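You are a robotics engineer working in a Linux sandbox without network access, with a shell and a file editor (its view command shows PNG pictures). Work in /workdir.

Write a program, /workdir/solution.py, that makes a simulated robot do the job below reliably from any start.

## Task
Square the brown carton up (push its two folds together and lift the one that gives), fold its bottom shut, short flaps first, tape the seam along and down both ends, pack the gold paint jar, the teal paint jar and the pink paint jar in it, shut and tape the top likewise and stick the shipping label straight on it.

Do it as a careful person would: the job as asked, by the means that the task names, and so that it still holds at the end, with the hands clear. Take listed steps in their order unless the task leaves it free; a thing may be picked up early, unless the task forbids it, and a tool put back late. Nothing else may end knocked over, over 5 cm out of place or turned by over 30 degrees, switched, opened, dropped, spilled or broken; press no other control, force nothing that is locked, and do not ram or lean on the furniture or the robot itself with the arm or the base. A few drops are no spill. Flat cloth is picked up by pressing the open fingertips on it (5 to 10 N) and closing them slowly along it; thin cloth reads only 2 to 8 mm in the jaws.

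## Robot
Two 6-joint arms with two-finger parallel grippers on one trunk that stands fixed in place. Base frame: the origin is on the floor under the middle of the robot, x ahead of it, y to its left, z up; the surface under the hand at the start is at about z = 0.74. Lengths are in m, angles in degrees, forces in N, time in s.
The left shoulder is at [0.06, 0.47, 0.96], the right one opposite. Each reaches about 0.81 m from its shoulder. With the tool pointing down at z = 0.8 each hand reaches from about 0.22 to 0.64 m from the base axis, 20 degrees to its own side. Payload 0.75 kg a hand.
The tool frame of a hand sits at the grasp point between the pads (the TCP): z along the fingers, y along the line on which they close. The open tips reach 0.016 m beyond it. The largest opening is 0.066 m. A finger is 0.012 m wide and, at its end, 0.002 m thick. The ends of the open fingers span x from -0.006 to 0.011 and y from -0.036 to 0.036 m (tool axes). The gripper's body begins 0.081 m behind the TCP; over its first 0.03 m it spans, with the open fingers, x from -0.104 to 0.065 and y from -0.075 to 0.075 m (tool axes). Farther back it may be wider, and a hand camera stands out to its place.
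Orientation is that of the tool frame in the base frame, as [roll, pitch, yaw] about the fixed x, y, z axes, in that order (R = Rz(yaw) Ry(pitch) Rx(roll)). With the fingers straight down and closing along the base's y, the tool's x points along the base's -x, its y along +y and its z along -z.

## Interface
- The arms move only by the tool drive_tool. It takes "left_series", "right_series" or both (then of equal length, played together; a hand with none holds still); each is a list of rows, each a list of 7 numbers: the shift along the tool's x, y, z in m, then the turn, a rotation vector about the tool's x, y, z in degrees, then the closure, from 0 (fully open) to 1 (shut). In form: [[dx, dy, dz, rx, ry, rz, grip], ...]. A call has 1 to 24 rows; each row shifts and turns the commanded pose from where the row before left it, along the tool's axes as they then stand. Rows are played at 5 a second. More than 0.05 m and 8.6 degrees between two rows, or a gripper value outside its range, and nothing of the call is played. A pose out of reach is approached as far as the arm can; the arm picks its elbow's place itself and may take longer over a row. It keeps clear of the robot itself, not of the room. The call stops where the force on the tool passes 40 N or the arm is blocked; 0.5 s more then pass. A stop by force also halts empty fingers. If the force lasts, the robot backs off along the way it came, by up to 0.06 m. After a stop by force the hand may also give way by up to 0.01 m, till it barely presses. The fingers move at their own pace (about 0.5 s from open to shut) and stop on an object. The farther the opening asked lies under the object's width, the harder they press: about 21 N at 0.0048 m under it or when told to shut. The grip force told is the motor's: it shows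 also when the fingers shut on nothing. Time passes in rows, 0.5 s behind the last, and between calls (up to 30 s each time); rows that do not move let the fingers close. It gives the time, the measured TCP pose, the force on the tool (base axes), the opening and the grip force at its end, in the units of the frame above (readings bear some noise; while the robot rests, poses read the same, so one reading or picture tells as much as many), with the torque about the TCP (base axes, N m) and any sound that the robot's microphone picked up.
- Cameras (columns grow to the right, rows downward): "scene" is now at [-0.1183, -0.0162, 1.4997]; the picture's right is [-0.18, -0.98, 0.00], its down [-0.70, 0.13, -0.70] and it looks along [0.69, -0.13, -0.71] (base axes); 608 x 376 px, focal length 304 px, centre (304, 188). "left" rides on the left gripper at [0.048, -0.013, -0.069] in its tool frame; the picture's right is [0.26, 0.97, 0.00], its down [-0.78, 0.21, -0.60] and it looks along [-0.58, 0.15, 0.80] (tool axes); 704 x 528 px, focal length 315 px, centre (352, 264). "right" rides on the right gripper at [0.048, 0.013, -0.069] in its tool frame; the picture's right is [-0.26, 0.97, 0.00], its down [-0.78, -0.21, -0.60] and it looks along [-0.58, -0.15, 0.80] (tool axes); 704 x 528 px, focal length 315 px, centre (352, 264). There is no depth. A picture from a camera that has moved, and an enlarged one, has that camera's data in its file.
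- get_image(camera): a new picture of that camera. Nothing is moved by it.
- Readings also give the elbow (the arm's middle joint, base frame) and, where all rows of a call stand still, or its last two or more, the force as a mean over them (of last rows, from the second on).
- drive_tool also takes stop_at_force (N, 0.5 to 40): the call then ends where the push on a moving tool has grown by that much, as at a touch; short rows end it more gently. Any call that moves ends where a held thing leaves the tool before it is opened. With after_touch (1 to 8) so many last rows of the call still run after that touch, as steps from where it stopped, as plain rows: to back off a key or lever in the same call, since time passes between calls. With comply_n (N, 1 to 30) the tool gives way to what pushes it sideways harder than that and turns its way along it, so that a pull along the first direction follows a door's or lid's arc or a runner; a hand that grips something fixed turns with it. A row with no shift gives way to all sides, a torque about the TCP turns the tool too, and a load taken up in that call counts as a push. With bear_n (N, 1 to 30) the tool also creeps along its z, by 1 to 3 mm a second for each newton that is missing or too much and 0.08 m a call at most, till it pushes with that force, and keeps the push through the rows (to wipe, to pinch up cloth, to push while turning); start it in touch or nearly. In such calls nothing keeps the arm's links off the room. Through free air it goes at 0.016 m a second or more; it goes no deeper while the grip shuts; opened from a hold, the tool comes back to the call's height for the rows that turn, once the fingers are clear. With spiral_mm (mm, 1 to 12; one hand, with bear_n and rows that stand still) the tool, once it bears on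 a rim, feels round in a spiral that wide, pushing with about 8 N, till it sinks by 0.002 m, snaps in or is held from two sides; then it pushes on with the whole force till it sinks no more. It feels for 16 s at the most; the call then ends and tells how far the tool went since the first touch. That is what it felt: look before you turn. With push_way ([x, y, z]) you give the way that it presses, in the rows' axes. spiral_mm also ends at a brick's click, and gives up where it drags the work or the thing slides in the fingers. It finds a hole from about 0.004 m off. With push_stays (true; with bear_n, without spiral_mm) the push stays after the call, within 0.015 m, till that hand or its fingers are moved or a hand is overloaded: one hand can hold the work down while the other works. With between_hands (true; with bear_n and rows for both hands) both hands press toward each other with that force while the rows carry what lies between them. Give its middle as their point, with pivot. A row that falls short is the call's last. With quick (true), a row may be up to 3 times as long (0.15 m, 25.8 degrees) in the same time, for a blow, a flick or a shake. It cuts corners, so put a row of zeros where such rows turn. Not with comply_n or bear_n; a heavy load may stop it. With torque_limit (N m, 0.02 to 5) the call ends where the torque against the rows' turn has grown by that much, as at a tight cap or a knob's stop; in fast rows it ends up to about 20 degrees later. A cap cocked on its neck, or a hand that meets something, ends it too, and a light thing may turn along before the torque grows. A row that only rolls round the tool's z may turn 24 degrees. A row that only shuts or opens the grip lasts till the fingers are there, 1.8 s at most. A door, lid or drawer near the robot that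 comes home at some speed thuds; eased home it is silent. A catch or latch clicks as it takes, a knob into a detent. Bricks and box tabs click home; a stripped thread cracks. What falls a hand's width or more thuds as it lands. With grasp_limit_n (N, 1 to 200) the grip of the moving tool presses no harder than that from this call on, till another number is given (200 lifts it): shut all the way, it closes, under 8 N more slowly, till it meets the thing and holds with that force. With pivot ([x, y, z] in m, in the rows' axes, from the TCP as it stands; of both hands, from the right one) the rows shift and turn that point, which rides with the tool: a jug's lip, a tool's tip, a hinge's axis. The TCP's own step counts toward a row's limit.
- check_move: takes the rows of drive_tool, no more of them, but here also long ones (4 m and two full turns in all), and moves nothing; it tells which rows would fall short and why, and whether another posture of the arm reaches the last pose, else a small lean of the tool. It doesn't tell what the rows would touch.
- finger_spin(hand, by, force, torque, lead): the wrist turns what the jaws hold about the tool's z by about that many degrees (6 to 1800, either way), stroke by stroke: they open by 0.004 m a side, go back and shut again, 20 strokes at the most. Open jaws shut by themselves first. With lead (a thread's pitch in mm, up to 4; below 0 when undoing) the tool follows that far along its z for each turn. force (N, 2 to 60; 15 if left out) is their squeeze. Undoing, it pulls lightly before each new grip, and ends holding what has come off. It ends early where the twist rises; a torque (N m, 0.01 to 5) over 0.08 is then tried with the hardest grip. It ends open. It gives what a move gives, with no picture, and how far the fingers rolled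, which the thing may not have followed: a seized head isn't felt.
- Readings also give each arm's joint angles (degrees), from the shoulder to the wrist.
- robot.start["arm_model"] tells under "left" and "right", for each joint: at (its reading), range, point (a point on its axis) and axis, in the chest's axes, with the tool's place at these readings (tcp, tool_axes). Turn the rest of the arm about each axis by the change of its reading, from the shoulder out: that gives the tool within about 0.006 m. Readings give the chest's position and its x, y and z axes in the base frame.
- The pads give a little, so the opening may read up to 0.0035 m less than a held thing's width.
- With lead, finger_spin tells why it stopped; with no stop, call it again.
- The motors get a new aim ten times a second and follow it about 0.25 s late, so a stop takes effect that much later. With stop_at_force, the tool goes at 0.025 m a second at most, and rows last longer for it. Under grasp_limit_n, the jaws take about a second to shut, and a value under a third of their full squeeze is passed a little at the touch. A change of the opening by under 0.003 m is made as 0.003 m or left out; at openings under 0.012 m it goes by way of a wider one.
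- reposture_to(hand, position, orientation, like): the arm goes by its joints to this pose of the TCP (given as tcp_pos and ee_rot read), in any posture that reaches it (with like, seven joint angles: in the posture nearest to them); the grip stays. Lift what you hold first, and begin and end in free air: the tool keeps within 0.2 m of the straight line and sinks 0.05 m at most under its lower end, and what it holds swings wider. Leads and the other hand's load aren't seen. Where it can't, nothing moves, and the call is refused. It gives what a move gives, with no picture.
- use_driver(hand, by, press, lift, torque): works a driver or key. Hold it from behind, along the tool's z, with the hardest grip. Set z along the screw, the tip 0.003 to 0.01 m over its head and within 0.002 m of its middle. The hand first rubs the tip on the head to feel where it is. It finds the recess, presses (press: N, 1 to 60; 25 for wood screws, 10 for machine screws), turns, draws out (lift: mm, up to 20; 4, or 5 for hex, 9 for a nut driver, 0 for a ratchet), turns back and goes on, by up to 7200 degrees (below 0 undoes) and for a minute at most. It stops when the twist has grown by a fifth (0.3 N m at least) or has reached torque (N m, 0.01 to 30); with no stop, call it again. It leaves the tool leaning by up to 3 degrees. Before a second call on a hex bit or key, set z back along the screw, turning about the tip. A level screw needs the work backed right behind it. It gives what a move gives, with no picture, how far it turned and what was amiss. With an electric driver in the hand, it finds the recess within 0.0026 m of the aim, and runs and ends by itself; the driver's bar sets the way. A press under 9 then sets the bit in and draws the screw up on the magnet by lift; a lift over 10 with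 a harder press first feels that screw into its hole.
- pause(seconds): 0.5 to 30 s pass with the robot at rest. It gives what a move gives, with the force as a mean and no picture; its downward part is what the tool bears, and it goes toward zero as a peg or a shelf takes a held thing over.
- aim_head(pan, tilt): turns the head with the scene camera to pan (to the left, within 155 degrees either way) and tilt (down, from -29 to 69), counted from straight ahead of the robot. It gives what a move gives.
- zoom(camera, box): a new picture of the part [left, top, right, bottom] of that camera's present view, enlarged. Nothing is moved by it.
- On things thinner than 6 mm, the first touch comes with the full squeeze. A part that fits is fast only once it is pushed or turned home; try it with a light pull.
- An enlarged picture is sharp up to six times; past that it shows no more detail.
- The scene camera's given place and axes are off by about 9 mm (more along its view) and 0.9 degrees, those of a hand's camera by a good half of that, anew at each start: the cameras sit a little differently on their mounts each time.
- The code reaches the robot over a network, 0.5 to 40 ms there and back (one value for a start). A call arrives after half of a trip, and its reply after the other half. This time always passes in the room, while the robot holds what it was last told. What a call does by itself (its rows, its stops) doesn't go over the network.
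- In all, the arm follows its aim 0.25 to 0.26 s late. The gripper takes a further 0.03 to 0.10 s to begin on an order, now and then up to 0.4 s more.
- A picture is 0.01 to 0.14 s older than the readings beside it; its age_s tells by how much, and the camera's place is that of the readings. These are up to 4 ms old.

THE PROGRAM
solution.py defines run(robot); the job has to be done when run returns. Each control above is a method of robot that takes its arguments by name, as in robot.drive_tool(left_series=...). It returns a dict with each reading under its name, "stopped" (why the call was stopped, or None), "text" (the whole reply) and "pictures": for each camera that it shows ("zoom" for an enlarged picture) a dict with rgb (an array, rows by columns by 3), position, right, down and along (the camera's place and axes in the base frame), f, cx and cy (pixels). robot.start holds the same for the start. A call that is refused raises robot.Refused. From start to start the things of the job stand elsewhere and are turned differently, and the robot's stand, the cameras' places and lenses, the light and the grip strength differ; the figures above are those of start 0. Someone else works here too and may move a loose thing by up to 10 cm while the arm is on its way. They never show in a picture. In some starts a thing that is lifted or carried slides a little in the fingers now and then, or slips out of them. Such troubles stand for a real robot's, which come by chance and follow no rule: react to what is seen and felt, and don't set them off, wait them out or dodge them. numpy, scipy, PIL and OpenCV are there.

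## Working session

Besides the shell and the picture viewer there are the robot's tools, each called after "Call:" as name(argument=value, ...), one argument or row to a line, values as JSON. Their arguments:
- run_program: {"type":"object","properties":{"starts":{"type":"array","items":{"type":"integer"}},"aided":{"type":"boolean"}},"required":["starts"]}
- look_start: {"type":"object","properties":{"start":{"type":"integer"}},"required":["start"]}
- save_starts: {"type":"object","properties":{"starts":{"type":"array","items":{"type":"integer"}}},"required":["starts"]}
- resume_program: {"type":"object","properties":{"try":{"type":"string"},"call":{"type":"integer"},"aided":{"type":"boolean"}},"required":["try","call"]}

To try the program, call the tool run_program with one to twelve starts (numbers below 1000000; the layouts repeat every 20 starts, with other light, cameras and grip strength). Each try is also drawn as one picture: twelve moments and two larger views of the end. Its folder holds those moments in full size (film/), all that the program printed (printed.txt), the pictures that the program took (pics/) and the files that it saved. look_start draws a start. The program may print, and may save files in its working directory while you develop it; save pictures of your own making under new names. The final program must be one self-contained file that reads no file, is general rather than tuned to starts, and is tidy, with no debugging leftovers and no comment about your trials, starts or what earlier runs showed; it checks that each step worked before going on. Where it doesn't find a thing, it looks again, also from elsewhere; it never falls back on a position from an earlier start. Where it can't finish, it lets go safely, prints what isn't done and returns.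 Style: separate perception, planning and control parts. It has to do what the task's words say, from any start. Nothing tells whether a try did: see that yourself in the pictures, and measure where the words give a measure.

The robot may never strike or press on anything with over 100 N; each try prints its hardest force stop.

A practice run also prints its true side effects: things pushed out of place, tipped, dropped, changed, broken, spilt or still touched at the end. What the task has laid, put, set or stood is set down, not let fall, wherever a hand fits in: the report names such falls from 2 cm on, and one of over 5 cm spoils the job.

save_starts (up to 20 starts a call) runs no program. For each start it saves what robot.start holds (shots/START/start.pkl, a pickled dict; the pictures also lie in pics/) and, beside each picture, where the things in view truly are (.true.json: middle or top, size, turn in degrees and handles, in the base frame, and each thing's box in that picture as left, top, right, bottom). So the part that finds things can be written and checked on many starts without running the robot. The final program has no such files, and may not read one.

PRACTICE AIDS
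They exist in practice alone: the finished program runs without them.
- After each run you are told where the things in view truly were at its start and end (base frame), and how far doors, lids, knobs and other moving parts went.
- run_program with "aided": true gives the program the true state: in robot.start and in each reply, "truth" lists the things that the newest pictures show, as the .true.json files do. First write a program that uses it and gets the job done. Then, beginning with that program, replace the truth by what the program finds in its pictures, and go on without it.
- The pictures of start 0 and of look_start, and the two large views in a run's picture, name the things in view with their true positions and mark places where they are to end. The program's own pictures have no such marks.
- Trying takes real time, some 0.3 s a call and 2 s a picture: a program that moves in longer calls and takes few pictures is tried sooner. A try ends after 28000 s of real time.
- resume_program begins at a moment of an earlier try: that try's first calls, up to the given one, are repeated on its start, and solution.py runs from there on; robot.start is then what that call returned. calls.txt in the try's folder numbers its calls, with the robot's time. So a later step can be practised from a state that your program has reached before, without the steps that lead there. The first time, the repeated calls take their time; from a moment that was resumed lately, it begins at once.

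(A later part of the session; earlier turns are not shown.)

```bash
cd /workdir && cat src/e_control.py src/z_dev.py
```

```text
# =====================================================================================================
# Control
# =====================================================================================================

OPEN, SHUT = 0.0, 1.0
FULL_OPENING = 0.066
MOST_ROWS = 24
EASING = (0.015, 0.006, 0.002)
WIDTHS = {"jar": (0.036, 0.056), "tape gun": (0.017, 0.03), "carton": (0.0012, 0.012)}


class Trouble(Exception):
    """A step did not work."""


def closure(opening):
    return 1 - opening / FULL_OPENING


def both(way):
    return {hand: way(hand) for hand in HANDS}


class Arm:
    """Turns wanted poses into rows. Each joint is led by its friction and its sag, so that it gets there."""

    def __init__(self, hand, pose, joints):
        self.hand, self.grip, self.trim, self.holds = hand, OPEN, np.zeros(6), None
        self.restart(pose, joints)

    def restart(self, pose, joints):
        self.want = self.sent = pose
        self.joints, self.way = joints_near(self.hand, pose, joints), np.zeros(6)

    def led(self):
        """What to ask for so that the tool comes to rest at the wanted pose."""
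        out = norm((self.want @ (0, 0, -0.1) - shoulder(self.hand))[:2])
        friction = vec(0.14, 0.12 + 2.1 * out, 0.46, 0.18, 0.25, 0.2)
        sag = vec(0, 3.35 * out - 0.27, 0.42, 0, 0, 0)
        return tool_at(self.hand, self.joints + self.way * friction - sag - self.trim)

    def row_to(self, pose, grip):
        joints = joints_near(self.hand, pose, self.joints)
        self.way = np.clip(self.way + wrap(joints - self.joints) / 0.15, -1, 1)
        self.want, self.joints, self.grip = pose, joints, grip
        self.holds = self.holds if grip == SHUT else None
        step = self.sent.inverse() @ self.led()
        shift, rotation = step.p, turn_of(step.R)
        share = min(1, 0.049 / max(norm(shift), 1e-9), 8.5 / max(norm(rotation), 1e-9))
        self.sent = self.sent @ Pose(share * shift, turn(share * rotation))
        return [float(x) for x in (*(share * shift), *(share * rotation), grip)]

    def learn_trim(self, measured):
        joints = joints_near(self.hand, measured, self.joints)
        self.trim = np.clip(self.trim + 0.8 * wrap(joints - self.joints), -2.5, 2.5)
        self.joints = joints


class Arms:
    """Moves the hands through poses in the base frame."""

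    def __init__(self, robot):
        self.robot, self.reading, self.sounds = robot, robot.start, []
        self.arms = both(lambda hand: Arm(hand, self.pose(hand), self.joints(hand)))

    def call(self, name, **arguments):
        self.reading = getattr(self.robot, name)(**arguments)
        for line in self.reading["text"].splitlines():
            if line.startswith("heard:"):
                self.sounds += line[6:].replace(",", " ").split()

    def pose(self, hand):
        R = Rotation.from_euler("xyz", self.reading[hand + "_ee_rot"], degrees=True).as_matrix()
        return Pose(self.reading[hand + "_tcp_pos"], R)

    def joints(self, hand):
        return np.delete(self.reading[hand + "_joint angles"], 2)

    def tip(self, hand):
        return self.pose(hand) @ FINGERTIP

    def want(self, hand):
        return self.arms[hand].want

    def lag(self, hand):
        """What the hand is short of the wanted place; it grows with the push on what the hand touches."""
        return self.want(hand).p - self.pose(hand).p

    def force(self, hand):
        return vec(*self.reading[hand + "_ft_force"])

    def opening(self, hand):
        return self.reading[hand + "_width"]

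    def hold(self, hand, thing):
        """Checks that the thing is in the shut hand, now and after each call till the hand is opened."""
        least, most = WIDTHS[thing]
        self.arms[hand].holds = thing if least < self.opening(hand) < most else None
        if not self.holds(hand):
            raise Trouble(f"the {thing} is not in the hand")

    def holds(self, hand):
        return self.arms[hand].holds

    def relax(self):
        """Takes the pressure off whatever the hands touch."""
        for hand, arm in self.arms.items():
            arm.want = self.pose(hand).shifted(0, 0, 0.002)
        self.move(**both(self.want))

    def play(self, rows, **arguments):
        """Plays rows of a pose and a closure for each hand that moves; a call that ends early is taken up again."""
        breaks = 0
        while rows:
            series = {hand + "_series": [self.arms[hand].row_to(*row[hand]) for row in rows[:MOST_ROWS]] for hand in rows[0]}
            self.call("drive_tool", **series, **arguments)
            stopped, short = self.reading["stopped"], re.search("out of reach.*", self.reading["text"])
            for hand in rows[0]:
                arm = self.arms[hand]
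                if stopped or short:
                    arm.restart(self.pose(hand), self.joints(hand))
                if short:
                    arm.sent = arm.led()
                arm.joints = joints_near(hand, arm.want, self.joints(hand))
                if arm.holds:
                    self.hold(hand, arm.holds)
            if stopped and "left the tool" not in stopped:
                raise Trouble("a hand met something")
            breaks += bool(short)
            if breaks > 3:
                raise Trouble("a hand could not reach its place")
            row = re.search(r"row (\d+)", stopped or (short[0] if short else ""))
            rows = rows[min(int(row[1]), max(len(rows) - 1, 1)) if row else MOST_ROWS:]

    def move(self, step=0.03, swing=6.0, **arguments):
        """left, right: a pose, a closure or a list of these; both lists are played together, entry by entry."""
        paths = {hand: arguments.pop(hand) for hand in HANDS if hand in arguments}
        paths = {hand: path if isinstance(path, list) else [path] for hand, path in paths.items()}
        now = {hand: (self.want(hand), self.arms[hand].grip) for hand in paths}
        rows, last = [], max(map(len, paths.values())) - 1
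        for index in range(last + 1):
            goal, count, size = {}, 1, 0
            for hand, path in paths.items():
                entry, (pose, grip) = path[min(index, len(path) - 1)], now[hand]
                goal[hand] = (entry, grip) if isinstance(entry, Pose) else (pose, entry)
                way = pose.inverse() @ goal[hand][0]
                shift, angle = norm(way.p), norm(turn_of(way.R))
                needed = max(shift / step, angle / swing, wrist_travel(hand, pose, goal[hand][0]) / 9)
                count, size = max(count, int(np.ceil(needed - 1e-6))), max(size, shift + 0.003 * angle)
            shares = [(k + 1) / count for k in range(count)]
            if index == last:
                shares[-1:] = [1 - left / size for left in EASING if left < 0.7 * size / count] + [1]
            rows += [{hand: (now[hand][0].toward(pose, share), grip) for hand, (pose, grip) in goal.items()}
                     for share in shares]
            now = goal
        self.play(rows, **arguments)

    def glide(self, pace=1.0, **ways):
        """left, right: lists of joints, between which each joint turns evenly."""
        rows, now = [], {hand: self.arms[hand].joints for hand in ways}
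        for leg in zip(*ways.values()):
            goal = dict(zip(ways, leg))
            count = max(rows_between(hand, now[hand], goal[hand], pace) for hand in ways)
            shares = [(k + 1) / count for k in range(count)]
            rows += [{hand: (tool_at(hand, now[hand] + share * (goal[hand] - now[hand])), self.arms[hand].grip)
                      for hand in ways} for share in shares]
            now = goal
        self.play(rows)

    def park(self, *hands):
        """Takes the hands up and out to the sides, and there brings the robot's own aim into step with ours."""
        hands = hands or HANDS
        for hand in hands:
            self.arms[hand].trim = np.zeros(6)
        self.glide(**{hand: way_out(hand, self.arms[hand].joints) for hand in hands})
        for hand in hands:
            pose, joints = self.want(hand), self.arms[hand].joints
            self.call("reposture_to", hand=hand, position=pose.p.tolist(), like=np.insert(joints, 2, 0).tolist(),
                      orientation=Rotation.from_matrix(pose.R).as_euler("xyz", degrees=True).tolist())
            self.arms[hand].restart(pose, joints)

    def approach(self, grip, **paths):
        """From the sides to the first pose of each path, in a posture from which the rest can be played."""
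        for hand in paths:
            self.arms[hand].grip = grip
        self.glide(**{hand: way_in(hand, path) for hand, path in paths.items()})

    def settle(self, *hands):
        """In free air: takes out what is left between the wanted and the read pose."""
        for _ in range(2):
            off = [hand for hand in hands if norm(self.lag(hand)) > 0.003]
            for hand in off:
                self.arms[hand].learn_trim(self.pose(hand))
            if off:
                self.move(**{hand: self.want(hand) for hand in off})

    def feel(self, reach, together=False, **ways):
        """Moves each hand on along its way till it is held back; if together, all go on till all are.

        A stretched arm shows the touch by its lag and a folded one by the force, which has less friction in it upward.
        """
        for _ in range(int(reach / 0.0035) + 1):
            free = [hand for hand, way in ways.items()
                    if self.lag(hand) @ way < 0.0032 and -self.force(hand) @ way < 25 - 10 * abs(way[2])]
            if not free:
                return
            self.move(**{hand: self.want(hand).shifted(0.0035 * ways[hand]) for hand in (ways if together else free)})
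        raise Trouble("a hand felt nothing where it should")

# ---------------- development harness (not part of the final program) ----------------
import pickle, os, sys, time, traceback, dataclasses
np.set_printoptions(precision=4, suppress=True, linewidth=250)
_LOG = open('log.txt', 'w')
def log(*a): print(*a, file=_LOG, flush=True)
def mm(v): return '[' + ' '.join(str(int(round(x * 1000))) for x in np.ravel(v)) + ']'
def ii(v): return '[' + ' '.join(str(int(round(x))) for x in np.ravel(v)) + ']'
def true_carton(T, top=False):
    """pose in the program's convention, skew, flap angles"""
    T = {n[13:]: t for n, t in T.items() if n.startswith('brown carton') and 'inside' not in n}
    if len(T) < 4: return None
    th = [t['now'] if n != 'back wall' else 180 - t['now'] for n, t in T.items() if n.endswith('wall')]; th = th[0] if th else 90
    s = .15 * vec(-cos(th), sin(th), 0); n = vec(sin(th), cos(th), 0); h = .00175
    mid = {'front': -s / 2 - (0, h, 0), 'back': s / 2 + (0, h, 0), 'left': vec(.11, 0, 0) + h * n, 'right': vec(-.11, 0, 0) - h * n}; a = []; b = []
    for name, t in T.items():
        w = name.split()
        if not w: a.append(mid['front']); b.append(t['centre'])
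        elif w[-1] == 'wall': a.append(mid[w[0]]); b.append(t['centre'])
        elif w[-1] == 'flap': a.append(mid[w[0]] + vec(0, 0, (.048 if w[0] in ('front', 'back') else .044) * (1 if w[1] == 'top' else -1))); b.append(t['pivot'])
    a, b = np.array(a), np.array(b); R = Rotation.align_vectors(b - b.mean(0), a - a.mean(0))[0].as_matrix()
    K = Pose(b.mean(0) - R @ a.mean(0), R @ np.diag((-1, -1, 1) if top else (-1, 1, -1)))
    return K, (th - 90 if top else 90 - th), {''.join(w[0] for w in n.split()): t['now'] for n, t in T.items() if n.endswith('flap')}
def heading_roll(K):
    heading = atan(K.R[1, 0], K.R[0, 0]) + 90; z = rz(-heading) @ K.R[:, 2]
    return wrap(heading), wrap(atan(z[0], z[2]) + 90) - 90, np.degrees(np.arcsin(K.R[2, 0]))
class Spy:
    def __init__(s, robot):
        s._r = robot; s.start = robot.start; s.Refused = robot.Refused; s.n = 0; s.T = {}; s.fresh = {}; s.job = None; s.hist = {}; s.cT = {}; s.upd(robot.start); s.last = ''
    def upd(s, r):
        if r.get('truth'): s.fresh = {t['name']: t for t in r['truth']}; s.T.update(s.fresh); s.hist[s.n] = s.fresh
        if true_carton(s.fresh): s.cT = s.fresh
    def top(s): return not s.job.carton.is_tube
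    def carton(s):
        t = true_carton(s.fresh, s.top())
        if not t: return ''
        K, skew, fl = t
        return f"C{mm(K.p)} hrt{ii(heading_roll(K))} sk{skew:.0f} " + ' '.join(f'{k}={v:.0f}' for k, v in sorted(fl.items()) if abs(v) > 2.5)
    def where(s):
        f = sys._getframe(2); out = []
        while f:
            if isinstance(f.f_locals.get('self'), Job) and f.f_code.co_name not in ('attempt', 'succeeds', '<lambda>', '<genexpr>'): out.append(f'{f.f_code.co_name}:{f.f_lineno}')
            f = f.f_back
        return out[0] if out else ''
    def __getattr__(s, name):
        def f(**kw):
            try: r = getattr(s._r, name)(**kw)
            except s.Refused as e: s.n += 1; log(f'#{s.n} !! REFUSED', name, e); raise
            s.n += 1; s.upd(r); line = f"#{s.n} {s.where()}"
            if name == 'drive_tool':
                for h in HANDS:
                    if h + '_series' in kw:
                        p = np.array(r[h + '_tcp_pos']); w = s.job.arms.want(h); R = Rotation.from_euler('xyz', r[h + '_ee_rot'], degrees=True).as_matrix(); rot = turn_of(R @ w.R.T)
                        line += f" |{h[0]} p{mm(p)} e{mm(p - w.p)}" + (f" r{ii(rot)}" if norm(rot) > 2.5 else '') + f" F{ii(r[h + '_ft_force'])} w{r[h + '_width'] * 1000:.1f}"
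                c = s.carton()
                log(line, '|| ' + c if c != s.last else '', s.extra()); s.last = c
            elif name in ('zoom', 'get_image'): log(line, name, kw.get('camera'))
            extra = [l for l in r['text'].split('\n') if 'heard' in l or 'out of reach' in l or 'would meet' in l]
            if r.get('stopped') or extra: log(f'#{s.n} !!', r.get('stopped') or '', ' '.join(extra)[:260])
            return r
        return f
    def roller(s):
        g = s.fresh.get('red tape gun')
        if not g or g['centre'][2] < .8 or not g.get('handles'): return None
        Gm = s.job.arms.pose('right') @ WORKING_GRIP.inverse(); I = Gm.inverse(); a, b = I @ g['centre'], I @ g['handles'][0]; e = a - b
        R = ry(atan(-e[2], e[0])) @ rz(atan(e[1], norm(e[::2])) - 10); return Gm @ Pose((a + b) / 2 - R @ (-.188, .042, 0), R)
    def extra(s):
        G = s.roller() if s.job.arms.opening('right') > .015 and s.where().startswith(('roll', 'lay_tape')) else None
        if G:
            G = s.job.carton.rim.inverse() @ G if not (t := true_carton(s.fresh, s.top())) else (t[0] @ Pose((0, 0, .048))).inverse() @ G; n = G.R[:, 0]
            return f"roller{mm(G.p)} lean{atan(n[0], -n[2]):.0f} side{atan(n[1], norm(n[::2])):.0f}"
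        if 'label' in s.where() and (t := s.fresh.get('shipping label')):
            K = true_carton(s.cT, True); rel = K and norm((K[0].inverse() @ t['centre'])[:2]) < .15
            return f"label{mm(K[0].inverse() @ t['centre']) + 'rel' if rel else mm(t['centre'])} yaw{wrap(t['yaw'] + 90 - (K[0].yaw if rel else 0), 180):.0f} tilt{t['tilt']} z{mm(t['foot_top_z'])}"
        if 'jar' in s.where() and (t := true_carton(s.fresh, s.top())) and s.top():
            return ' '.join(f"{c}{mm(t[0].inverse() @ j['centre'])}t{j['tilt']}" for c in JARS if (j := s.fresh.get(c + ' paint jar')) and norm((t[0].inverse() @ j['centre'])[:2]) < .12)
        return ''
def encode(o):
    if isinstance(o, Pose): return ('@Pose', o.p, o.R)
    if isinstance(o, Carton): return ('@Carton', dataclasses.astuple(o))
    if isinstance(o, (View, Arm, Arms, Eyes)): return ('@' + type(o).__name__, encode({k: (None if k == 'hsv' else v) for k, v in vars(o).items() if k not in ('robot', 'reading')}))
    if isinstance(o, dict): return {k: encode(v) for k, v in o.items()}
    if isinstance(o, list): return [encode(v) for v in o]
    return o
def decode(o):
    if isinstance(o, tuple) and o and isinstance(o[0], str) and o[0][0] == '@':
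        if o[0] == '@Pose': return Pose(*o[1:])
        if o[0] == '@Carton': return Carton(*o[1])
        x = object.__new__(globals()[o[0][1:]]); vars(x).update(decode(o[1])); return x
    if isinstance(o, dict): return {k: decode(v) for k, v in o.items()}
    if isinstance(o, list): return [decode(v) for v in o]
    return o
def spied(name, after):
    old = getattr(Job, name)
    def new(job, *a, **k):
        r = old(job, *a, **k); after(job, job.arms.robot, r, *a); return r
    setattr(Job, name, new)
def _carton(job, spy, r, *a):
    t = true_carton(spy.cT, spy.top()); c = job.carton
    log('>> saw carton', mm((c.x, c.y)), f'h{c.heading:.1f} roll{c.roll:.0f} sk{c.skew:.1f} fl{c.flaps[1]}', *(('ERR', mm(c.p - t[0].p), f'h{wrap(c.heading - heading_roll(t[0])[0]):.1f} sk{c.skew - t[1]:.1f}') if t else ()))
def _jar(job, spy, r, colour):
    t = spy.fresh.get(colour + ' paint jar'); log('>> saw', colour, mm(r[:2]), *(('ERR', mm((r - t['centre'])[:2]), 'tilt', t['tilt']) if t else ()))
def _gun(job, spy, r):
    t = spy.fresh.get('red tape gun'); G = t and Pose(t['centre'], rz(t['yaw'])) @ Pose((.1415, -.0505, 0))
    log('>> saw gun', mm(r.p[:2]), f'{r.yaw:.0f}', *(('ERR at grip', mm(G.inverse() @ (r @ TAKING_GRIP.p) - TAKING_GRIP.p), f'{r.yaw - G.yaw:.1f}') if t else ()))
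def _label(job, spy, r):
    t = spy.fresh.get('shipping label'); log('>> saw label', mm(r.p[:2]), f'{r.yaw:.0f}', *(('ERR', mm(r.p - t['centre']), f"{wrap(r.yaw - t['yaw'] - 90, 180):.1f}") if t else ()))
for _n, _f in (('see_carton', _carton), ('see_jar', _jar), ('see_gun', _gun), ('see_label', _label)): spied(_n, _f)
_SEEN = []; _SPY = []; _find_carton = find_carton
def find_carton(view, guess, *a):
    r = _find_carton(view, guess, *a)
    if _SPY: _SEEN.append(dict(view=encode(view), guess=encode(guess), found=encode(r), T=_SPY[0].cT, n=_SPY[0].n))
    return r
def _plan(name):
    old = globals()[name]
    def new(*a, **k):
        t = time.time(); r = old(*a, **k)
        f = lambda x: f'C{mm((x.x, x.y))}h{x.heading:.0f}' if isinstance(x, Carton) else np.round(x, 3).tolist() if isinstance(x, (float, np.ndarray)) else x
        log('>>', name, *map(f, r if isinstance(r, tuple) else [r]), f'strain {_STRAIN[0]:.2f} ({time.time() - t:.0f}s)'); return r
    globals()[name] = new
_STRAIN = [0]; _easiest = easiest
def easiest(strain, *a):
    x = _easiest(strain, *a); _STRAIN[0] = strain(x); return x
for _n in [n for n in globals() if n.startswith('plan_')]: _plan(_n)
def run(robot):
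    spy = Spy(robot); job = spy.job = Job(spy); first = 0; t0 = time.time(); _SPY[:] = [spy]
    if RESUME:
        d = pickle.load(open(RESUME, 'rb')); vars(job).update(decode(d['job'])); spy.n = d['n']; first = d['index']; spy.T = {**d['T'], **spy.T}; spy.cT = spy.cT or d['T']
        job.arms.robot = job.eyes.robot = spy; job.arms.reading = robot.start
    steps = job.steps(); vars(job).setdefault('jar_home', None); [vars(a).setdefault('holds', None) for a in job.arms.arms.values()]
    global print
    print = lambda *a, **k: __builtins__['print'](*a, **k) if k else (log('>> SAYS', *a), sys.stdout.write(' '.join(map(str, a)) + '\n'))
    try:
        for index in range(first, min(len(steps), STOP + 1) + 1):
            pickle.dump(dict(job=encode(vars(job)), n=spy.n, index=index, T=spy.T), open(f'st_{index}.pkl', 'wb'))
            if index == min(len(steps), STOP + 1): log(f'=== {index} END (after call {spy.n}, t={job.arms.reading["time_s"]}, real {time.time() - t0:.0f})'); break
            log(f'=== {index} {steps[index][0]} (after call {spy.n}, t={job.arms.reading["time_s"]}, real {time.time() - t0:.0f})')
            if not job.attempt(*steps[index]): log('=== GAVE UP'); break
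    except Exception: log('=== CRASH', traceback.format_exc()); sys.stdout.write(traceback.format_exc()[-600:])
    pickle.dump(spy.hist, open('truth.pkl', 'wb')); pickle.dump(_SEEN, open('seen.pkl', 'wb'))
    if BLIND_END: robot.aim_head(pan=0, tilt=-29); robot.get_image(camera='scene')
```

```bash
cd /workdir && cat src/f_job.py
```

```text
# =====================================================================================================
# The job
# =====================================================================================================

ATTEMPTS = 3


def seen(thing, name):
    if thing is None:
        raise Trouble(f"the {name} is not to be seen")
    return thing


def require(condition, complaint):
    if not condition:
        raise Trouble(complaint)


class Job:
    """Each step begins and ends with the arms parked, looks before it acts and checks what came of it."""

    def __init__(self, robot):
        self.arms, self.eyes = Arms(robot), Eyes(robot)
        self.carton = Carton(0.35, -0.1, roll=LYING, skew=FLAT_SKEW)
        self.jars, self.packed = {}, []
        self.gun = self.gun_home = self.jar_home = self.label = self.overview = self.bend = None
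        self.furniture, self.table_edge, self.along = [], 0.0, 0.0

    def steps(self):
        return [("look over the table", self.survey),
                *((f"move the {colour} jar aside", self.clear_jar, colour) for colour in JARS),
                ("slide the flat carton within reach", self.slide_flat),
                ("open the carton", self.open_carton),
                ("stand the carton up", self.stand_up),
                ("square the carton", self.set_square),
                ("fold the bottom's short flaps", self.fold_shorts),
                ("shut and tape the bottom", self.shut_and_tape),
                ("tip the carton on its side", self.tip_over),
                ("stand the carton on its bottom", self.stand_up),
                *((f"pack the {colour} jar", self.pack_jar, colour) for colour in JARS),
                ("set the carton for taping", self.set_square),
                ("fold the top's short flaps", self.fold_shorts),
                ("shut and tape the top", self.shut_and_tape),
                ("stick the label on", self.stick_label)]

    # ----- looking ------------------------------------------------------------------------------------

    def room(self, *more):
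        jars = [part for colour, jar in self.jars.items() if colour not in self.packed for part in placed(jar, JAR)]
        shape = self.furniture + placed(self.label, FEEDER) + placed(self.gun, GUN) + jars + list(more)
        return Room(shape, self.table_edge)

    def see_carton(self, *others):
        """Finds the carton, in the state that it should be in or in one of the others."""
        found = self.eyes.find(lambda view: find_carton(view, self.carton, *others), 0.27, self.carton.p)
        self.carton = seen(found, "carton")
        return self.carton

    def carton_stayed(self):
        """With the hands over it."""
        view = self.eyes.close_up(self.carton.p, 0.27)
        now, _ = fit_carton(view, view.evidence("brown"), self.carton)
        require(norm(now.p - self.carton.p) < 0.015 and abs(now.heading - self.carton.heading) < 6, "the carton was moved")

    def see_jar(self, colour):
        near = self.jars[colour].p if colour in self.jars else None
        self.jars[colour] = seen(self.eyes.find(lambda view: find_jar(view, colour), 0.16, near), f"{colour} jar")
        return self.jars[colour].p

    def see_gun(self):
        self.gun = seen(self.eyes.find(find_gun, 0.25, self.gun and self.gun.p), "tape gun")
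        return self.gun

    def see_label(self):
        found = self.eyes.find(lambda view: find_label(view, FEEDER_TOP), 0.14, self.label and self.label.p)
        self.label = seen(found, "label")
        return self.label

    def survey(self):
        self.arms.park()
        ahead = self.eyes.calibrate()
        self.overview = self.eyes.wide(30, 55)
        self.table_edge = find_table_edge(ahead)
        leaflet = find_leaflet(ahead)
        self.furniture = cloths(self.overview) + (placed(leaflet, LEAFLET_BULK) if leaflet else [])
        for colour in JARS:
            if (jar := find_jar(ahead, colour)) is not None:
                self.jars[colour] = jar
        self.label, self.gun = find_label(ahead, FEEDER_TOP), find_gun(ahead)
        self.see_label()
        self.gun_home = self.see_gun()

    # ----- the jars -----------------------------------------------------------------------------------

    def take_jar(self, colour, grip, later):
        """Takes the jar by its lid; grip gives the hand's pose for a jar's foot and a height above it."""
        arms, foot = self.arms, self.jars[colour].p
        arms.approach(OPEN, left=[grip(foot, 0.1), grip(foot, 0), *later])
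        arms.move(left=grip(foot, 0.04))
        arms.settle("left")
        jar = find_jar(self.eyes.from_hand("left"), colour, foot)
        require(jar is not None and norm(jar.p - foot) < 0.025, "the jar was moved")
        foot = foot + 0.7 * (jar.p - foot)
        arms.move(left=[grip(foot, 0.03), grip(foot, 0), SHUT, SHUT], step=0.015)
        arms.hold("left", "jar")
        self.jar_home = grip(foot, 0)
        return foot

    def clear_jar(self, colour):
        foot = self.see_jar(colour)
        if foot[1] > 0.3:
            return
        spot = seen(plan_parking(self.room(), lambda point: bare_table(self.overview, point), foot), "free place for a jar")
        tilt = tilt_for("left", foot, spot)

        def grip(place, up):
            return jar_grip(place, bearing("left", place), tilt, up)

        foot = self.take_jar(colour, grip, [grip(spot, 0)])
        self.arms.move(left=[grip(foot, 0.085), grip(spot, 0.085)])
        self.jars[colour] = Pose(spot)
        self.set_jar_down(grip(spot, 0))
        self.arms.park("left")

    def set_jar_down(self, grip):
        self.arms.move(left=grip.shifted(0, 0, 0.02))
        self.arms.move(left=[grip.shifted(0, 0, -0.003), OPEN, OPEN, grip.shifted(0, 0, 0.05)], step=0.01)

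    def pack_jar(self, colour):
        carton, foot, berth = self.see_carton(), self.see_jar(colour), BERTHS[len(self.packed)]
        entry, end = berth[:2]
        azimuth = plan_jar_azimuth(self.room(), carton, berth, foot)

        def grip(place, up):
            return jar_grip(place, azimuth, berth[3], up)

        way = [grip(foot, 0.19), in_berth(carton, berth, entry, 0.19)]
        self.take_jar(colour, grip, way)
        self.arms.move(left=way)
        self.arms.settle("left")
        self.carton_stayed()
        self.arms.move(left=in_berth(carton, berth, entry, 0.035), step=0.02)
        self.arms.move(left=[in_berth(carton, berth, spot, 0.011) for spot in (entry, end)], step=0.006)
        self.arms.move(left=[in_berth(carton, berth, end, -0.002), closure(0.058)], step=0.004)
        self.arms.move(left=[in_berth(carton, berth, spot, up) for spot, up in ((end, 0.036), (entry, 0.056), (entry, 0.16))],
                       step=0.015)
        self.packed.append(colour)
        self.arms.park("left")

    # ----- squaring the carton up ---------------------------------------------------------------------

    def clamp_folds(self, floor, tilts):
        """Puts the shut fingers against both folds. Gives, for each hand, the carton's floor as that hand feels it."""
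        arms = self.arms

        def beside(z, floors):
            return both(lambda hand: beside_fold(floors[hand], hand, 0.018, z[hand] if isinstance(z, dict) else z, tilts[hand]))

        floors = both(lambda hand: floor)
        arms.approach(SHUT, **both(lambda hand: [beside(z, floors)[hand] for z in (0.07, 0)]))
        self.carton_stayed()
        arms.move(**beside(0.022, floors))
        arms.settle(*HANDS)
        arms.move(**beside(0.012, floors))
        arms.feel(0.035, left=-UP, right=-UP)
        floors = both(lambda hand: floor.shifted(0, 0, arms.tip(hand)[2] - TABLE))
        arms.move(**beside({"left": 0.0005, "right": 0.0065}, floors), step=0.005)
        arms.feel(0.04, together=True, **both(lambda hand: -SIDE[hand] * floor.R[:, 1]))
        return both(lambda hand: floors[hand] @ Pose(
            (0, (floor.inverse() @ arms.tip(hand))[1] - fold_y(hand) - SIDE[hand] * 0.0013, 0)))

    def slide_flat(self):
        flat, room = self.see_carton(), self.room()
        goal, self.along = plan_opening(room, flat)
        if goal is flat:
            return
        tilts, along = plan_sliding(room, flat, goal)
        self.clamp_folds(flat.floor @ Pose((along, 0, 0)), tilts)
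        held = both(lambda hand: flat.floor.inverse() @ self.arms.want(hand).shifted(0, 0, 0.001))
        self.carton = goal
        self.arms.move(**both(lambda hand: [step.floor @ held[hand] for step in turning(flat, goal)]), step=0.012, swing=3)
        self.arms.move(**both(lambda hand: [goal.floor @ held[hand].shifted(0, SIDE[hand] * 0.02, up) for up in (0, 0.04)]))
        self.arms.park()

    def prise(self, floor, height, force):
        """Pushes the right fold at that height and lifts it. Gives the height and the push with which it gave, or None."""
        arms, z, push = self.arms, height, 0.01

        def span():
            return norm(arms.tip("left") - arms.tip("right"))

        for _ in range(4):
            arms.move(right=[on_arc(floor, 0, y, z=z + up) for y, up in ((-0.012, 0.004), (-0.012, 0), (0.006, 0))], step=0.005)
            miss = (floor.inverse() @ arms.tip("right"))[2] - height
            if abs(miss) < 0.0005:
                break
            z -= 0.7 * miss
        while True:
            arms.move(right=on_arc(floor, 0, push, z=z + 0.015), step=0.004)
            missing = force + arms.force("right") @ floor.R[:, 1]
            if missing < 2 or push > 0.04:
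                break
            push += np.clip(missing / 2000, 0.002, 0.006)
        flat = span()
        arms.move(right=[on_arc(floor, 14, push - 0.001, z=z), on_arc(floor, 23, push - 0.006, z=z)], step=0.008)
        if flat - span() > 0.003:
            return z, push
        arms.move(right=[on_arc(floor, 14, push - 0.006, z=z), on_arc(floor, 4, 0.004, z=z)], step=0.008)
        return None

    def open_carton(self):
        arms, flat = self.arms, self.see_carton()
        floors = self.clamp_folds(flat.floor @ Pose((self.along, 0, 0)), FOLD_TILT)
        arms.move(left=beside_fold(floors["left"], "left", 0, -0.0005))
        tries = (self.prise(floors["right"], height, force) for height, force in
                 ((0.007, 22), (0.0083, 22), (0.0058, 22), (0.0075, 28), (0.009, 28), (0.006, 28)))
        z, push = seen(next(filter(None, tries), None), "fold that gives")

        def right(*points):
            return [on_arc(floors["right"], *point, z=z) for point in points]

        def left(*points):
            return [raising(floors["left"], *point) for point in points]

        arms.move(right=right((32, push / 2), (45, 0.007), (58, 0.005, 0.002), (66, 0.003, 0.003), (80, 0.002, 0.003)), step=0.008)
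        arms.move(left=left((80, 0.015), (80, 0.035), (80, 0.06)), step=0.006)
        arms.move(left=left((92, 0.06), (104, 0.06), (115, 0.06), (104, 0.045), (92, 0.02), (80, 0)),
                  right=right(*((angle, 0.002, 0.004) for angle in (92, 104, 115, 104, 92, 80))), step=0.008)
        arms.move(right=right((66, 0.002, 0.003), (58, 0, 0.002), (50, -0.004), (50, -0.03)), step=0.008)
        arms.move(left=beside_fold(floors["left"], "left", 0.025, 0.02))
        arms.park()
        self.carton = flat.skewed(LEANING_SKEW)
        require(abs(self.see_carton().skew) < 50, "the carton fell flat again")

    def stand_up(self):
        arms, lying = self.arms, self.see_carton()
        standing, slant = plan_standing(self.room(), lying)
        way_to, way_round = standing_up(lying, standing, slant)
        arms.approach(OPEN, left=way_to + way_round)
        arms.move(left=way_to[1])
        arms.settle("left")
        self.carton_stayed()
        arms.move(left=[way_to[2], SHUT, SHUT, *way_round[:2]], step=0.01, swing=5)
        arms.hold("left", "carton")
        arms.move(left=way_round[2:], step=0.012, swing=5)
        arms.feel(0.05, left=-UP)
        arms.move(left=[OPEN, OPEN, arms.want("left").shifted(0, 0, 0.055)], step=0.012)
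        arms.park("left")
        self.carton = standing
        self.see_carton()

    def set_square(self):
        """Holds the standing carton by its short flaps, bends out what skew it has and carries it to where it is taped."""
        arms, carton, room = self.arms, self.see_carton(), self.room()
        goal = plan_taping(room, carton.but(skew=0.0) if carton.may_shear else carton)
        way = turning(carton, goal, 4)
        if carton.may_shear and abs(carton.skew) > 4:
            self.bend = OVERBENT_SKEW if self.bend is None else self.bend - carton.skew / 1.35
            overbent = plan_overbending(room, carton, self.bend)
            way = turning(carton, overbent) + turning(overbent, goal)

        def held(hand):
            return [by_short_flap(step, hand, 10).shifted(0, 0, 0.004) for step in way] + [by_short_flap(goal, hand, 7)]

        arms.approach(OPEN, **both(lambda hand: [by_short_flap(carton, hand, 7, 0.06, 10), *held(hand)]))
        arms.move(**both(lambda hand: by_short_flap(carton, hand, 7, 0.045, 10)))
        arms.settle(*HANDS)
        self.carton_stayed()
        arms.move(**both(lambda hand: [by_short_flap(carton, hand, 7, 0, 10), SHUT, SHUT]), step=0.01)
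        for hand in HANDS:
            arms.hold(hand, "carton")
        arms.move(**both(held), step=0.012, swing=4)
        arms.move(**both(lambda hand: [OPEN, OPEN, by_short_flap(goal, hand, 7, 0.06, 10)]), step=0.012)
        arms.park()
        self.carton = goal
        require(abs(self.see_carton().skew) < 5.5, "the carton is not square")

    def tip_over(self):
        """A quarter turn between the open fingertips."""
        arms, first = self.arms, self.see_carton()
        last, slopes = plan_hug(self.room(), first)
        gaps = both(lambda hand: 0.0)

        def hugging(*points):
            return both(lambda hand: [hug(carton, hand, slopes[hand], gaps[hand] + gap, lift) for carton, gap, lift in points])

        way = [(step, -0.004, 0.022) for step in turning(first, last)]
        arms.approach(OPEN, **hugging((first, 0.04, 0.08), *way))
        arms.move(**hugging((first, 0.04, 0), (first, 0.018, 0)))
        arms.settle(*HANDS)
        self.carton_stayed()
        inward = both(lambda hand: SIDE[hand] * first.pose.R[:, 0])
        arms.feel(0.04, together=True, **inward)
        gaps = both(lambda hand: (hugging((first, 0, 0))[hand][0].p - arms.want(hand).p) @ inward[hand])
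        arms.move(**hugging((first, -0.004, 0)))
        arms.move(**hugging(*way, (last, -0.004, 0.008)), step=0.02, swing=7, between_hands=True, bear_n=12)
        arms.move(**hugging((last, 0.05, 0.008)), step=0.008)
        arms.move(**hugging((last, 0.06, 0.1)))
        arms.park()
        self.carton = last
        self.see_carton()

    # ----- shutting and taping ------------------------------------------------------------------------

    def fold_shorts(self):
        """Pushes both short flaps in, then breaks their creases by pinching each against its wall."""
        arms, carton = self.arms, self.see_carton()

        def pushing(*points):
            return both(lambda hand: [push_short(carton, hand, *point) for point in points])

        def pinching(*points):
            return both(lambda hand: [astride(carton, hand, *point) if isinstance(point, tuple) else point for point in points])

        arms.approach(closure(PUSHING_GAP), **pushing((-15, 0.06), (115,)))
        arms.move(**pushing((-15, 0.04)))
        arms.settle(*HANDS)
        self.carton_stayed()
        arms.move(**pushing(*((angle,) for angle in (-15, 0, 15, 30, 45, 60, 75, 90, 103, 116, 90, 60)), (45, 0.03)), step=0.008)
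        self.carton = carton.but(flaps=(60, 0))
        arms.move(**pinching((-0.02, 0.065), OPEN, (-0.01, 0.055)), step=0.015)
        arms.move(**pinching((-0.012, 0.01), (-0.016, -0.025), closure(0.04), (-0.008, -0.025), closure(0.025), (-0.004, -0.025),
                             SHUT, SHUT), step=0.008)
        pinched = all(0.004 < arms.opening(hand) < 0.011 for hand in HANDS)
        arms.move(**pinching(closure(0.03), (-0.01, -0.025), OPEN, (-0.016, -0.025), (-0.016, 0.09)), step=0.008)
        arms.park()
        self.carton = carton.but(flaps=SHORTS_IN)
        require(pinched, "a short flap was not pinched")

    def fold_longs(self, carton):
        """Both hands fold the long flaps down; the left one then holds both, its jaws astride the seam."""
        arms = self.arms
        arms.approach(closure(HOLDING_GAP), **both(lambda hand: [push_long(carton, hand, -18, 0.06), push_long(carton, hand, 90)]))
        arms.move(**both(lambda hand: push_long(carton, hand, -18, 0.04)))
        arms.settle(*HANDS)
        self.carton_stayed()
        folding = {hand: [push_long(carton, hand, angle) for angle in (-18, *angles)]
                   for hand, angles in zip(HANDS, zip(*LONG_FOLDS))}
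        arms.move(left=folding["left"] + [on_seam(carton, 0, -0.011)],
                  right=folding["right"] + [push_long(carton, "right", 90, -0.004)], step=0.006)
        arms.move(right=[push_long(carton, "right", 90, 0.015), push_long(carton, "right", 0, 0.04)])
        arms.park("right")
        self.carton = carton.but(flaps=FLAPS_SHUT)
        require(self.see_carton(carton.but(flaps=HALF_SHUT)).flaps == FLAPS_SHUT, "the long flaps did not go down")
        return self.carton

    def take_gun(self):
        arms = self.arms
        down, rise, spin = gun_pickup(self.see_gun())
        arms.approach(OPEN, right=[down[0].shifted(0, 0, 0.04), *down, *rise])
        arms.move(right=down[0].toward(down[1], 0.15))
        arms.settle("right")
        self.eyes.close_up(self.gun.p, 0.25)
        self.eyes.from_hand("right")
        arms.move(right=[down[1], SHUT, SHUT], step=0.015)
        arms.hold("right", "tape gun")
        arms.move(right=rise, step=0.015)
        arms.move(right=spin, step=0.025, swing=7)

    def return_gun(self):
        arms = self.arms
        down, rise, spin = gun_pickup(self.gun_home, askew=10)
        way = spin[::-1] + [rise[-1], down[1].shifted(0, 0, 0.07)]
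        arms.glide(right=[posture_for("right", way + [down[1]])])
        arms.move(right=way[1:], step=0.025, swing=7)
        arms.move(right=down[1].shifted(0, 0, 0.002), step=0.008)
        arms.move(right=[OPEN, OPEN, down[0], down[0].shifted(0, 0, 0.05)], step=0.015)
        self.gun = self.gun_home

    def lay_tape(self, carton):
        arms = self.arms

        def roll(*points, step=0.005):
            """Tells whether the tape was heard to come off the roll."""
            heard = len(arms.sounds)
            arms.move(right=[roller_at(carton, *point) @ WORKING_GRIP for point in points], step=step, swing=3)
            return "rip" in arms.sounds[heard:]

        arms.glide(right=[posture_for("right", [roller_at(carton, *point) @ WORKING_GRIP for point in TAPE_ROUTE])])
        arms.settle("right")
        roll((0.15, -0.025, -25), step=0.02)
        along = next((u for u in (0.125, 0.116, 0.11, 0.104, 0.098, 0.092, 0.086) if roll((u, -0.025, -25))), None)
        require(along is not None, "the tape did not stick to the far wall")
        roll((along, 0.008, -25))
        roll((0.125, 0.01, -25), (0.125, 0.035, -20), (0.112, 0.035, -5), (0.108, 0.035, 8), step=0.01)
        roll((0.106, 0.025, 8), (0.106, -0.004, 8), (0.045, -0.004, 8))
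        arms.move(left=[arms.want("left").shifted(0, 0, 0.03), SHUT, beside_seam(carton, -0.04, 0.08, 0.04),
                        beside_seam(carton, 0, 0.08, 0.025)], step=0.015)
        roll((-0.03, -0.004, 8))
        arms.move(left=[beside_seam(carton, 0, 0.05, z) for z in (0.02, -0.01)], step=0.006)
        roll((-0.095, -0.004, 8))
        roll((-0.1, 0.025, 8), (-0.12, 0.028, 25), (-0.138, 0.025, 50), (-0.135, 0.015, 68), (-0.125, -0.004, 68), step=0.008)
        presses = [(u, z, lean, (lean - 70) * 0.002) for u, z, lean in
                   ((-0.105, 0, 70), (-0.095, 0.006, 72), (-0.085, 0.012, 74), (-0.075, 0.018, 76), (-0.068, 0.022, 77))]
        press = next(filter(roll, presses), presses[-1])
        roll((press[0], press[1] - 0.02, *press[2:]))
        roll((-0.13, 0, 68), (-0.15, 0.04, 40), (-0.16, 0.06, 15), step=0.01)
        roll((-0.1, 0.1, 0), (0.06, 0.12, -10), step=0.02)
        arms.move(left=beside_seam(carton, 0, 0.06, 0.03))

    def shut_and_tape(self):
        carton = self.fold_longs(self.see_carton(*(self.carton.but(flaps=flaps) for flaps in (SHORTS_IN, HALF_SHUT)
                                                   if flaps != self.carton.flaps)))
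        self.take_gun()
        self.lay_tape(carton)
        self.arms.park("left")
        self.return_gun()
        self.arms.park("right")
        carton = self.see_carton()
        if carton.is_tube:
            self.carton = lying_after(carton)

    # ----- the label ----------------------------------------------------------------------------------

    def take_label(self, label, tilt, azimuth):
        """Feels for the feeder's top and front, then pinches the end that juts out. Gives what the arm's reading is off by."""
        arms, off = self.arms, np.zeros(3)

        def grip(**offsets):
            return label_grip(label.shifted(off), tilt, azimuth=azimuth, **offsets)

        arms.approach(SHUT, left=[grip(along=0.03, up=0.06), grip(), grip(along=-0.11, up=0.05)])
        arms.move(left=grip(along=0.03, up=0.025))
        arms.settle("left")
        arms.feel(0.055, left=-UP)
        off += UP * (arms.tip("left")[2] - FEEDER_TOP - 0.007)
        arms.move(left=[grip(along=0.03, up=0.015), grip(along=-0.045, up=0.015), closure(0.035), grip(along=-0.045)], step=0.015)
        arms.settle("left")
        arms.move(left=grip(along=0.004), step=0.008)
        arms.feel(0.045, left=label.R[:, 0])
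        off += label.R[:, 0] * ((arms.pose("left").p - grip().p) @ label.R[:, 0] - 0.0195)
        arms.move(left=[grip(along=0.003), SHUT, SHUT], step=0.008)
        arms.move(left=[grip(along=-back, up=up) for back, up in
                        ((0, 0.008), (0.01, 0.015), (0.03, 0.02), (0.06, 0.03), (0.11, 0.05))], step=0.005)
        arms.move(left=grip(along=-0.11, up=0.11))
        return off

    def stick_label(self):
        arms, carton, label = self.arms, self.see_carton(), self.see_label()
        (tilt, azimuth), _ = plan_label(Room(self.furniture + [carton.shape.reshape(-1, 3)], self.table_edge), label)
        place = label_place(carton)
        held = place @ Pose(self.take_label(label, tilt, azimuth) @ label.R)

        def grip(lean, **offsets):
            return label_grip(held, lean, azimuth=azimuth, **offsets)

        laying = [grip(20 - 80 * up, along=along, up=up) for along, up in
                  ((0.018, 0.1), (0.017, 0.06), (0.015, 0.05), (0.011, 0.04), (0.007, 0.028), (0.004, 0.015), (0.003, 0.008))]
        arms.glide(left=[posture_for("left", laying)])
        arms.settle("left")
        arms.move(left=laying[1:], step=0.005)
        far_half = placed(place @ Pose((0.03, 0, 0)), [LABEL[0] * 0.4])
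        require(filled(self.eyes.close_up(place.p, 0.14), "card", far_half) < 0.5, "the label is not in the hand")
        arms.approach(SHUT, right=[on_label(place, 0.035, 0, 0.05)])
        arms.move(right=on_label(place, 0.035, 0, 0.015))
        arms.move(right=on_label(place, 0.035, 0, -0.006), step=0.005)
        arms.move(left=[closure(0.012), grip(20, along=-0.012, up=0.01), grip(20, along=-0.04, up=0.014)], step=0.005)
        arms.move(left=grip(20, along=-0.08, up=0.05))
        arms.park("left")
        for spot in ((0, 0), (-0.04, 0)):
            arms.move(right=[arms.want("right").shifted(0, 0, 0.02), on_label(place, *spot, 0.014), on_label(place, *spot, -0.006)], step=0.008)
        arms.move(right=arms.want("right").shifted(0, 0, 0.04))
        arms.park("right")
        stuck = find_label(self.eyes.close_up(place.p, 0.14), place.p[2], (place.yaw,), place.p)
        require(stuck is not None and abs(wrap(stuck.yaw - place.yaw, 180)) < 10, "the label is not straight on the carton")

    # ----- the whole ----------------------------------------------------------------------------------

    def let_go(self):
        """Puts back a jar or the tape gun, leaves anything else where it is, and parks the arms."""
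        arms = self.arms
        arms.relax()
        if arms.holds("right") == "tape gun":
            arms.move(right=arms.want("right").shifted(unit(arms.want("right").p - self.carton.p) * 0.03 + 0.08 * UP), step=0.015)
        if arms.holds("left") == "jar":
            height = max(arms.want("left").p[2], self.jar_home.p[2] + 0.19)
            arms.move(left=[Pose((*pose.p[:2], height), pose.R) for pose in (arms.want("left"), self.jar_home)])
            self.set_jar_down(self.jar_home)
        free = [hand for hand in HANDS if arms.holds(hand) != "tape gun"]
        arms.move(**{hand: [closure(min(FULL_OPENING, arms.opening(hand) + 0.008))] * 2 + [arms.want(hand) @ Pose((0, 0, -0.04))]
                     for hand in free}, step=0.012)
        arms.park(*free)
        if arms.holds("right"):
            self.return_gun()
            arms.park("right")

    def succeeds(self, name, step, *arguments):
        try:
            step(*arguments)
            return True
        except (Trouble, self.arms.robot.Refused) as trouble:
            print(f"Trying to {name}: {trouble}.")
            return False

    def attempt(self, *step):
        for _ in range(ATTEMPTS):
            if self.succeeds(*step):
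                return True
            if not any(self.succeeds("let go", self.let_go) for _ in range(ATTEMPTS)):
                break
        return False


def run(robot):
    job = Job(robot)
    steps = job.steps()
    while steps and job.attempt(*steps[0]):
        del steps[0]
    print("Not done: " + ", ".join(name for name, *_ in steps) + "." if steps else "The carton is packed, taped and labelled.")
```

```bash
cd /workdir && cat tools/b.sh tools/c.sh tools/l.sh tools/st.py; for s in 20 21 22 23 24 25 26 27 28 29; do echo "--- $s"; grep -E "===|SAYS" runs/099_start$s/log.txt | cut -c1-130 | tail -8; done
```

```text
#!/bin/bash
# b.sh STOP [RESUME run-dir index] : development build ; b.sh final : the clean program
cd /workdir
for f in a_geom b_things c_percept d_plan e_control f_job; do cat src/$f.py; [ $f != f_job ] && echo && echo; done > solution.py
if [ "$1" != final ]; then
  R=None; [ -n "$2" ] && D=runs/$2 && { [ -d $D ] || D=$(ls -d runs/$2* | head -1); } && R="'/workdir/$D/st_$3.pkl'" && grep "^=== $3 " $D/log.txt
  echo "STOP, RESUME, BLIND_END = ${1:-99}, $R, ${BLIND:-True}; ATTEMPTS = ${ATT:-3}" >> solution.py; cat src/z_dev.py >> solution.py; [ -f dev/patch.py ] && cat dev/patch.py >> solution.py
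fi
python3 -m py_compile solution.py
#!/bin/bash
# c.sh run stepregex [grep] : log with runs of feel-steps and travel collapsed
W=${W:-200} /workdir/tools/l.sh "$1" "$2" "$3" | grep -vE "let_go|p\[-?[0-9]+ -?[0-9]+ 1[12][0-9]{2}\].*(\|\| *)?$" | sed -E 's/ [a-z_]+:([0-9]+)/ :\1/' | awk '{k=$2; if(k==p&&k~/^:/){h=$0;n++} else {if(n)print h; n=0; print}; p=k} END{if(n)print h}'
#!/bin/bash
# l.sh run [step regexp] [grep] : condensed log; run = NNN or NNN_startS
cd /workdir; R=runs/$1; [ -d $R ] || R=$(ls -d runs/$1* | head -1)
awk -v s="^=== (${2:-[0-9]+}) " '/^===/{on=($0~s)||/END|GAVE|CRASH/} on' $R/log.txt | grep -vE "zoom|get_image" | grep -E "${3:-.}" | sed -E 's/ +$//; s/ +/ /g; s/ w(66.[01]|65.[58]|0.0)//g' | cut -c1-${W:-230}
"""load a saved job state offline: job, T = state('087', 6)"""
import glob,pickle,sys,time,os
os.makedirs('/tmp/st',exist_ok=True); _cwd=os.getcwd(); os.chdir('/tmp/st')
for f in ('a_geom','b_things','c_percept','d_plan','e_control','f_job','z_dev'): exec(compile(open(f'/workdir/src/{f}.py').read(),f,'exec'))
os.chdir(_cwd)
def rundir(run): return f'/workdir/runs/{run}' if os.path.isdir(f'/workdir/runs/{run}') else sorted(glob.glob(f'/workdir/runs/{run}*'))[0]
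def state(run,index):
    d=pickle.load(open(f'{rundir(run)}/st_{index}.pkl','rb')); job=object.__new__(Job); vars(job).update(decode(d['job'])); return job,d['T']
def pics(run,kind='zoom'):
    import json
    out=[]
    for f in sorted(glob.glob(f'{rundir(run)}/pics/*_{kind}.png')):
        j=json.load(open(f[:-4]+'.json')); j['rgb']=cv2.imread(f)[...,::-1].copy(); j['file']=f; out.append(j)
    return out
r2=lambda x:round(float(x),2)
--- 20
=== 3 move the pink jar aside (after call 43, t=79.0, real 118)
=== 4 slide the flat carton within reach (after call 56, t=107.3, real 164)
>> SAYS Trying to slide the flat carton within reach: a hand felt nothing where it should.
=== 5 open the carton (after call 118, t=198.4, real 314)
=== 6 stand the carton up (after call 159, t=262.9, real 429)
>> SAYS Trying to stand the carton up: the carton was moved.
>> SAYS Trying to stand the carton up: the carton was moved.
=== GAVE UP
--- 21
=== 9 shut and tape the bottom (after call 209, t=381.8, real 666)
=== 10 tip the carton on its side (after call 275, t=533.1, real 940)
=== 11 stand the carton on its bottom (after call 300, t=586.4, real 1024)
=== 12 pack the gold jar (after call 315, t=621.3, real 1076)
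>> SAYS Trying to pack the gold jar: the carton was moved.
>> SAYS Trying to let go: a hand could not reach its place.
>> SAYS Trying to let go: a hand could not reach its place.
=== GAVE UP
--- 22
=== 1 move the gold jar aside (after call 19, t=6.3, real 36)
=== 2 move the teal jar aside (after call 31, t=50.9, real 78)
=== 3 move the pink jar aside (after call 43, t=78.3, real 118)
=== 4 slide the flat carton within reach (after call 56, t=106.7, real 163)
=== 5 open the carton (after call 84, t=148.6, real 226)
>> SAYS Trying to open the carton: a hand met something.
>> SAYS Trying to open the carton: a hand met something.
=== GAVE UP
--- 23
=== 3 move the pink jar aside (after call 43, t=74.9, real 110)
=== 4 slide the flat carton within reach (after call 54, t=98.3, real 144)
>> SAYS Trying to slide the flat carton within reach: a hand met something.
=== 5 open the carton (after call 100, t=170.3, real 253)
=== 6 stand the carton up (after call 139, t=233.2, real 379)
>> SAYS Trying to stand the carton up: the carton was moved.
>> SAYS Trying to stand the carton up: the carton was moved.
=== GAVE UP
--- 24
=== 1 move the gold jar aside (after call 19, t=6.3, real 40)
=== 2 move the teal jar aside (after call 31, t=50.0, real 87)
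=== 3 move the pink jar aside (after call 44, t=76.4, real 125)
=== 4 slide the flat carton within reach (after call 56, t=103.2, real 166)
=== 5 open the carton (after call 85, t=149.0, real 242)
>> SAYS Trying to open the carton: a hand felt nothing where it should.
>> SAYS Trying to open the carton: a hand met something.
=== GAVE UP
--- 25
=== 5 open the carton (after call 127, t=213.1, real 332)
=== 6 stand the carton up (after call 170, t=280.3, real 464)
=== 7 square the carton (after call 185, t=315.3, real 523)
=== 8 fold the bottom's short flaps (after call 202, t=351.5, real 587)
=== 9 shut and tape the bottom (after call 219, t=402.0, real 667)
>> SAYS Trying to shut and tape the bottom: the tape did not stick to the far wall.
>> SAYS Trying to shut and tape the bottom: the tape did not stick to the far wall.
=== GAVE UP
--- 26
=== 1 move the gold jar aside (after call 19, t=6.0, real 39)
=== 2 move the teal jar aside (after call 31, t=52.2, real 87)
=== 3 move the pink jar aside (after call 42, t=76.6, real 125)
=== 4 slide the flat carton within reach (after call 54, t=103.3, real 166)
=== 5 open the carton (after call 82, t=150.7, real 246)
>> SAYS Trying to open the carton: a hand felt nothing where it should.
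>> SAYS Trying to open the carton: a hand met something.
=== GAVE UP
--- 27
=== 6 stand the carton up (after call 129, t=217.4, real 373)
>> SAYS Trying to stand the carton up: the carton is not in the hand.
=== 7 square the carton (after call 160, t=285.1, real 488)
=== 8 fold the bottom's short flaps (after call 177, t=320.2, real 542)
=== 9 shut and tape the bottom (after call 196, t=372.0, real 628)
>> SAYS Trying to shut and tape the bottom: the long flaps did not go down.
>> SAYS Trying to shut and tape the bottom: the long flaps did not go down.
=== GAVE UP
--- 28
>> SAYS Trying to stand the carton up: the carton is not in the hand.
=== 7 square the carton (after call 137, t=240.9, real 400)
>> SAYS Trying to square the carton: the carton is not square.
=== 8 fold the bottom's short flaps (after call 176, t=316.9, real 519)
=== 9 shut and tape the bottom (after call 194, t=364.7, real 595)
>> SAYS Trying to shut and tape the bottom: a hand met something.
>> SAYS Trying to shut and tape the bottom: the long flaps did not go down.
=== GAVE UP
--- 29
=== 5 open the carton (after call 79, t=139.7, real 218)
=== 6 stand the carton up (after call 122, t=207.0, real 352)
=== 7 square the carton (after call 137, t=241.8, real 412)
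=== 8 fold the bottom's short flaps (after call 154, t=277.3, real 466)
=== 9 shut and tape the bottom (after call 171, t=322.7, real 533)
>> SAYS Trying to shut and tape the bottom: the tape did not stick to the far wall.
>> SAYS Trying to shut and tape the bottom: the tape did not stick to the far wall.
=== GAVE UP
```

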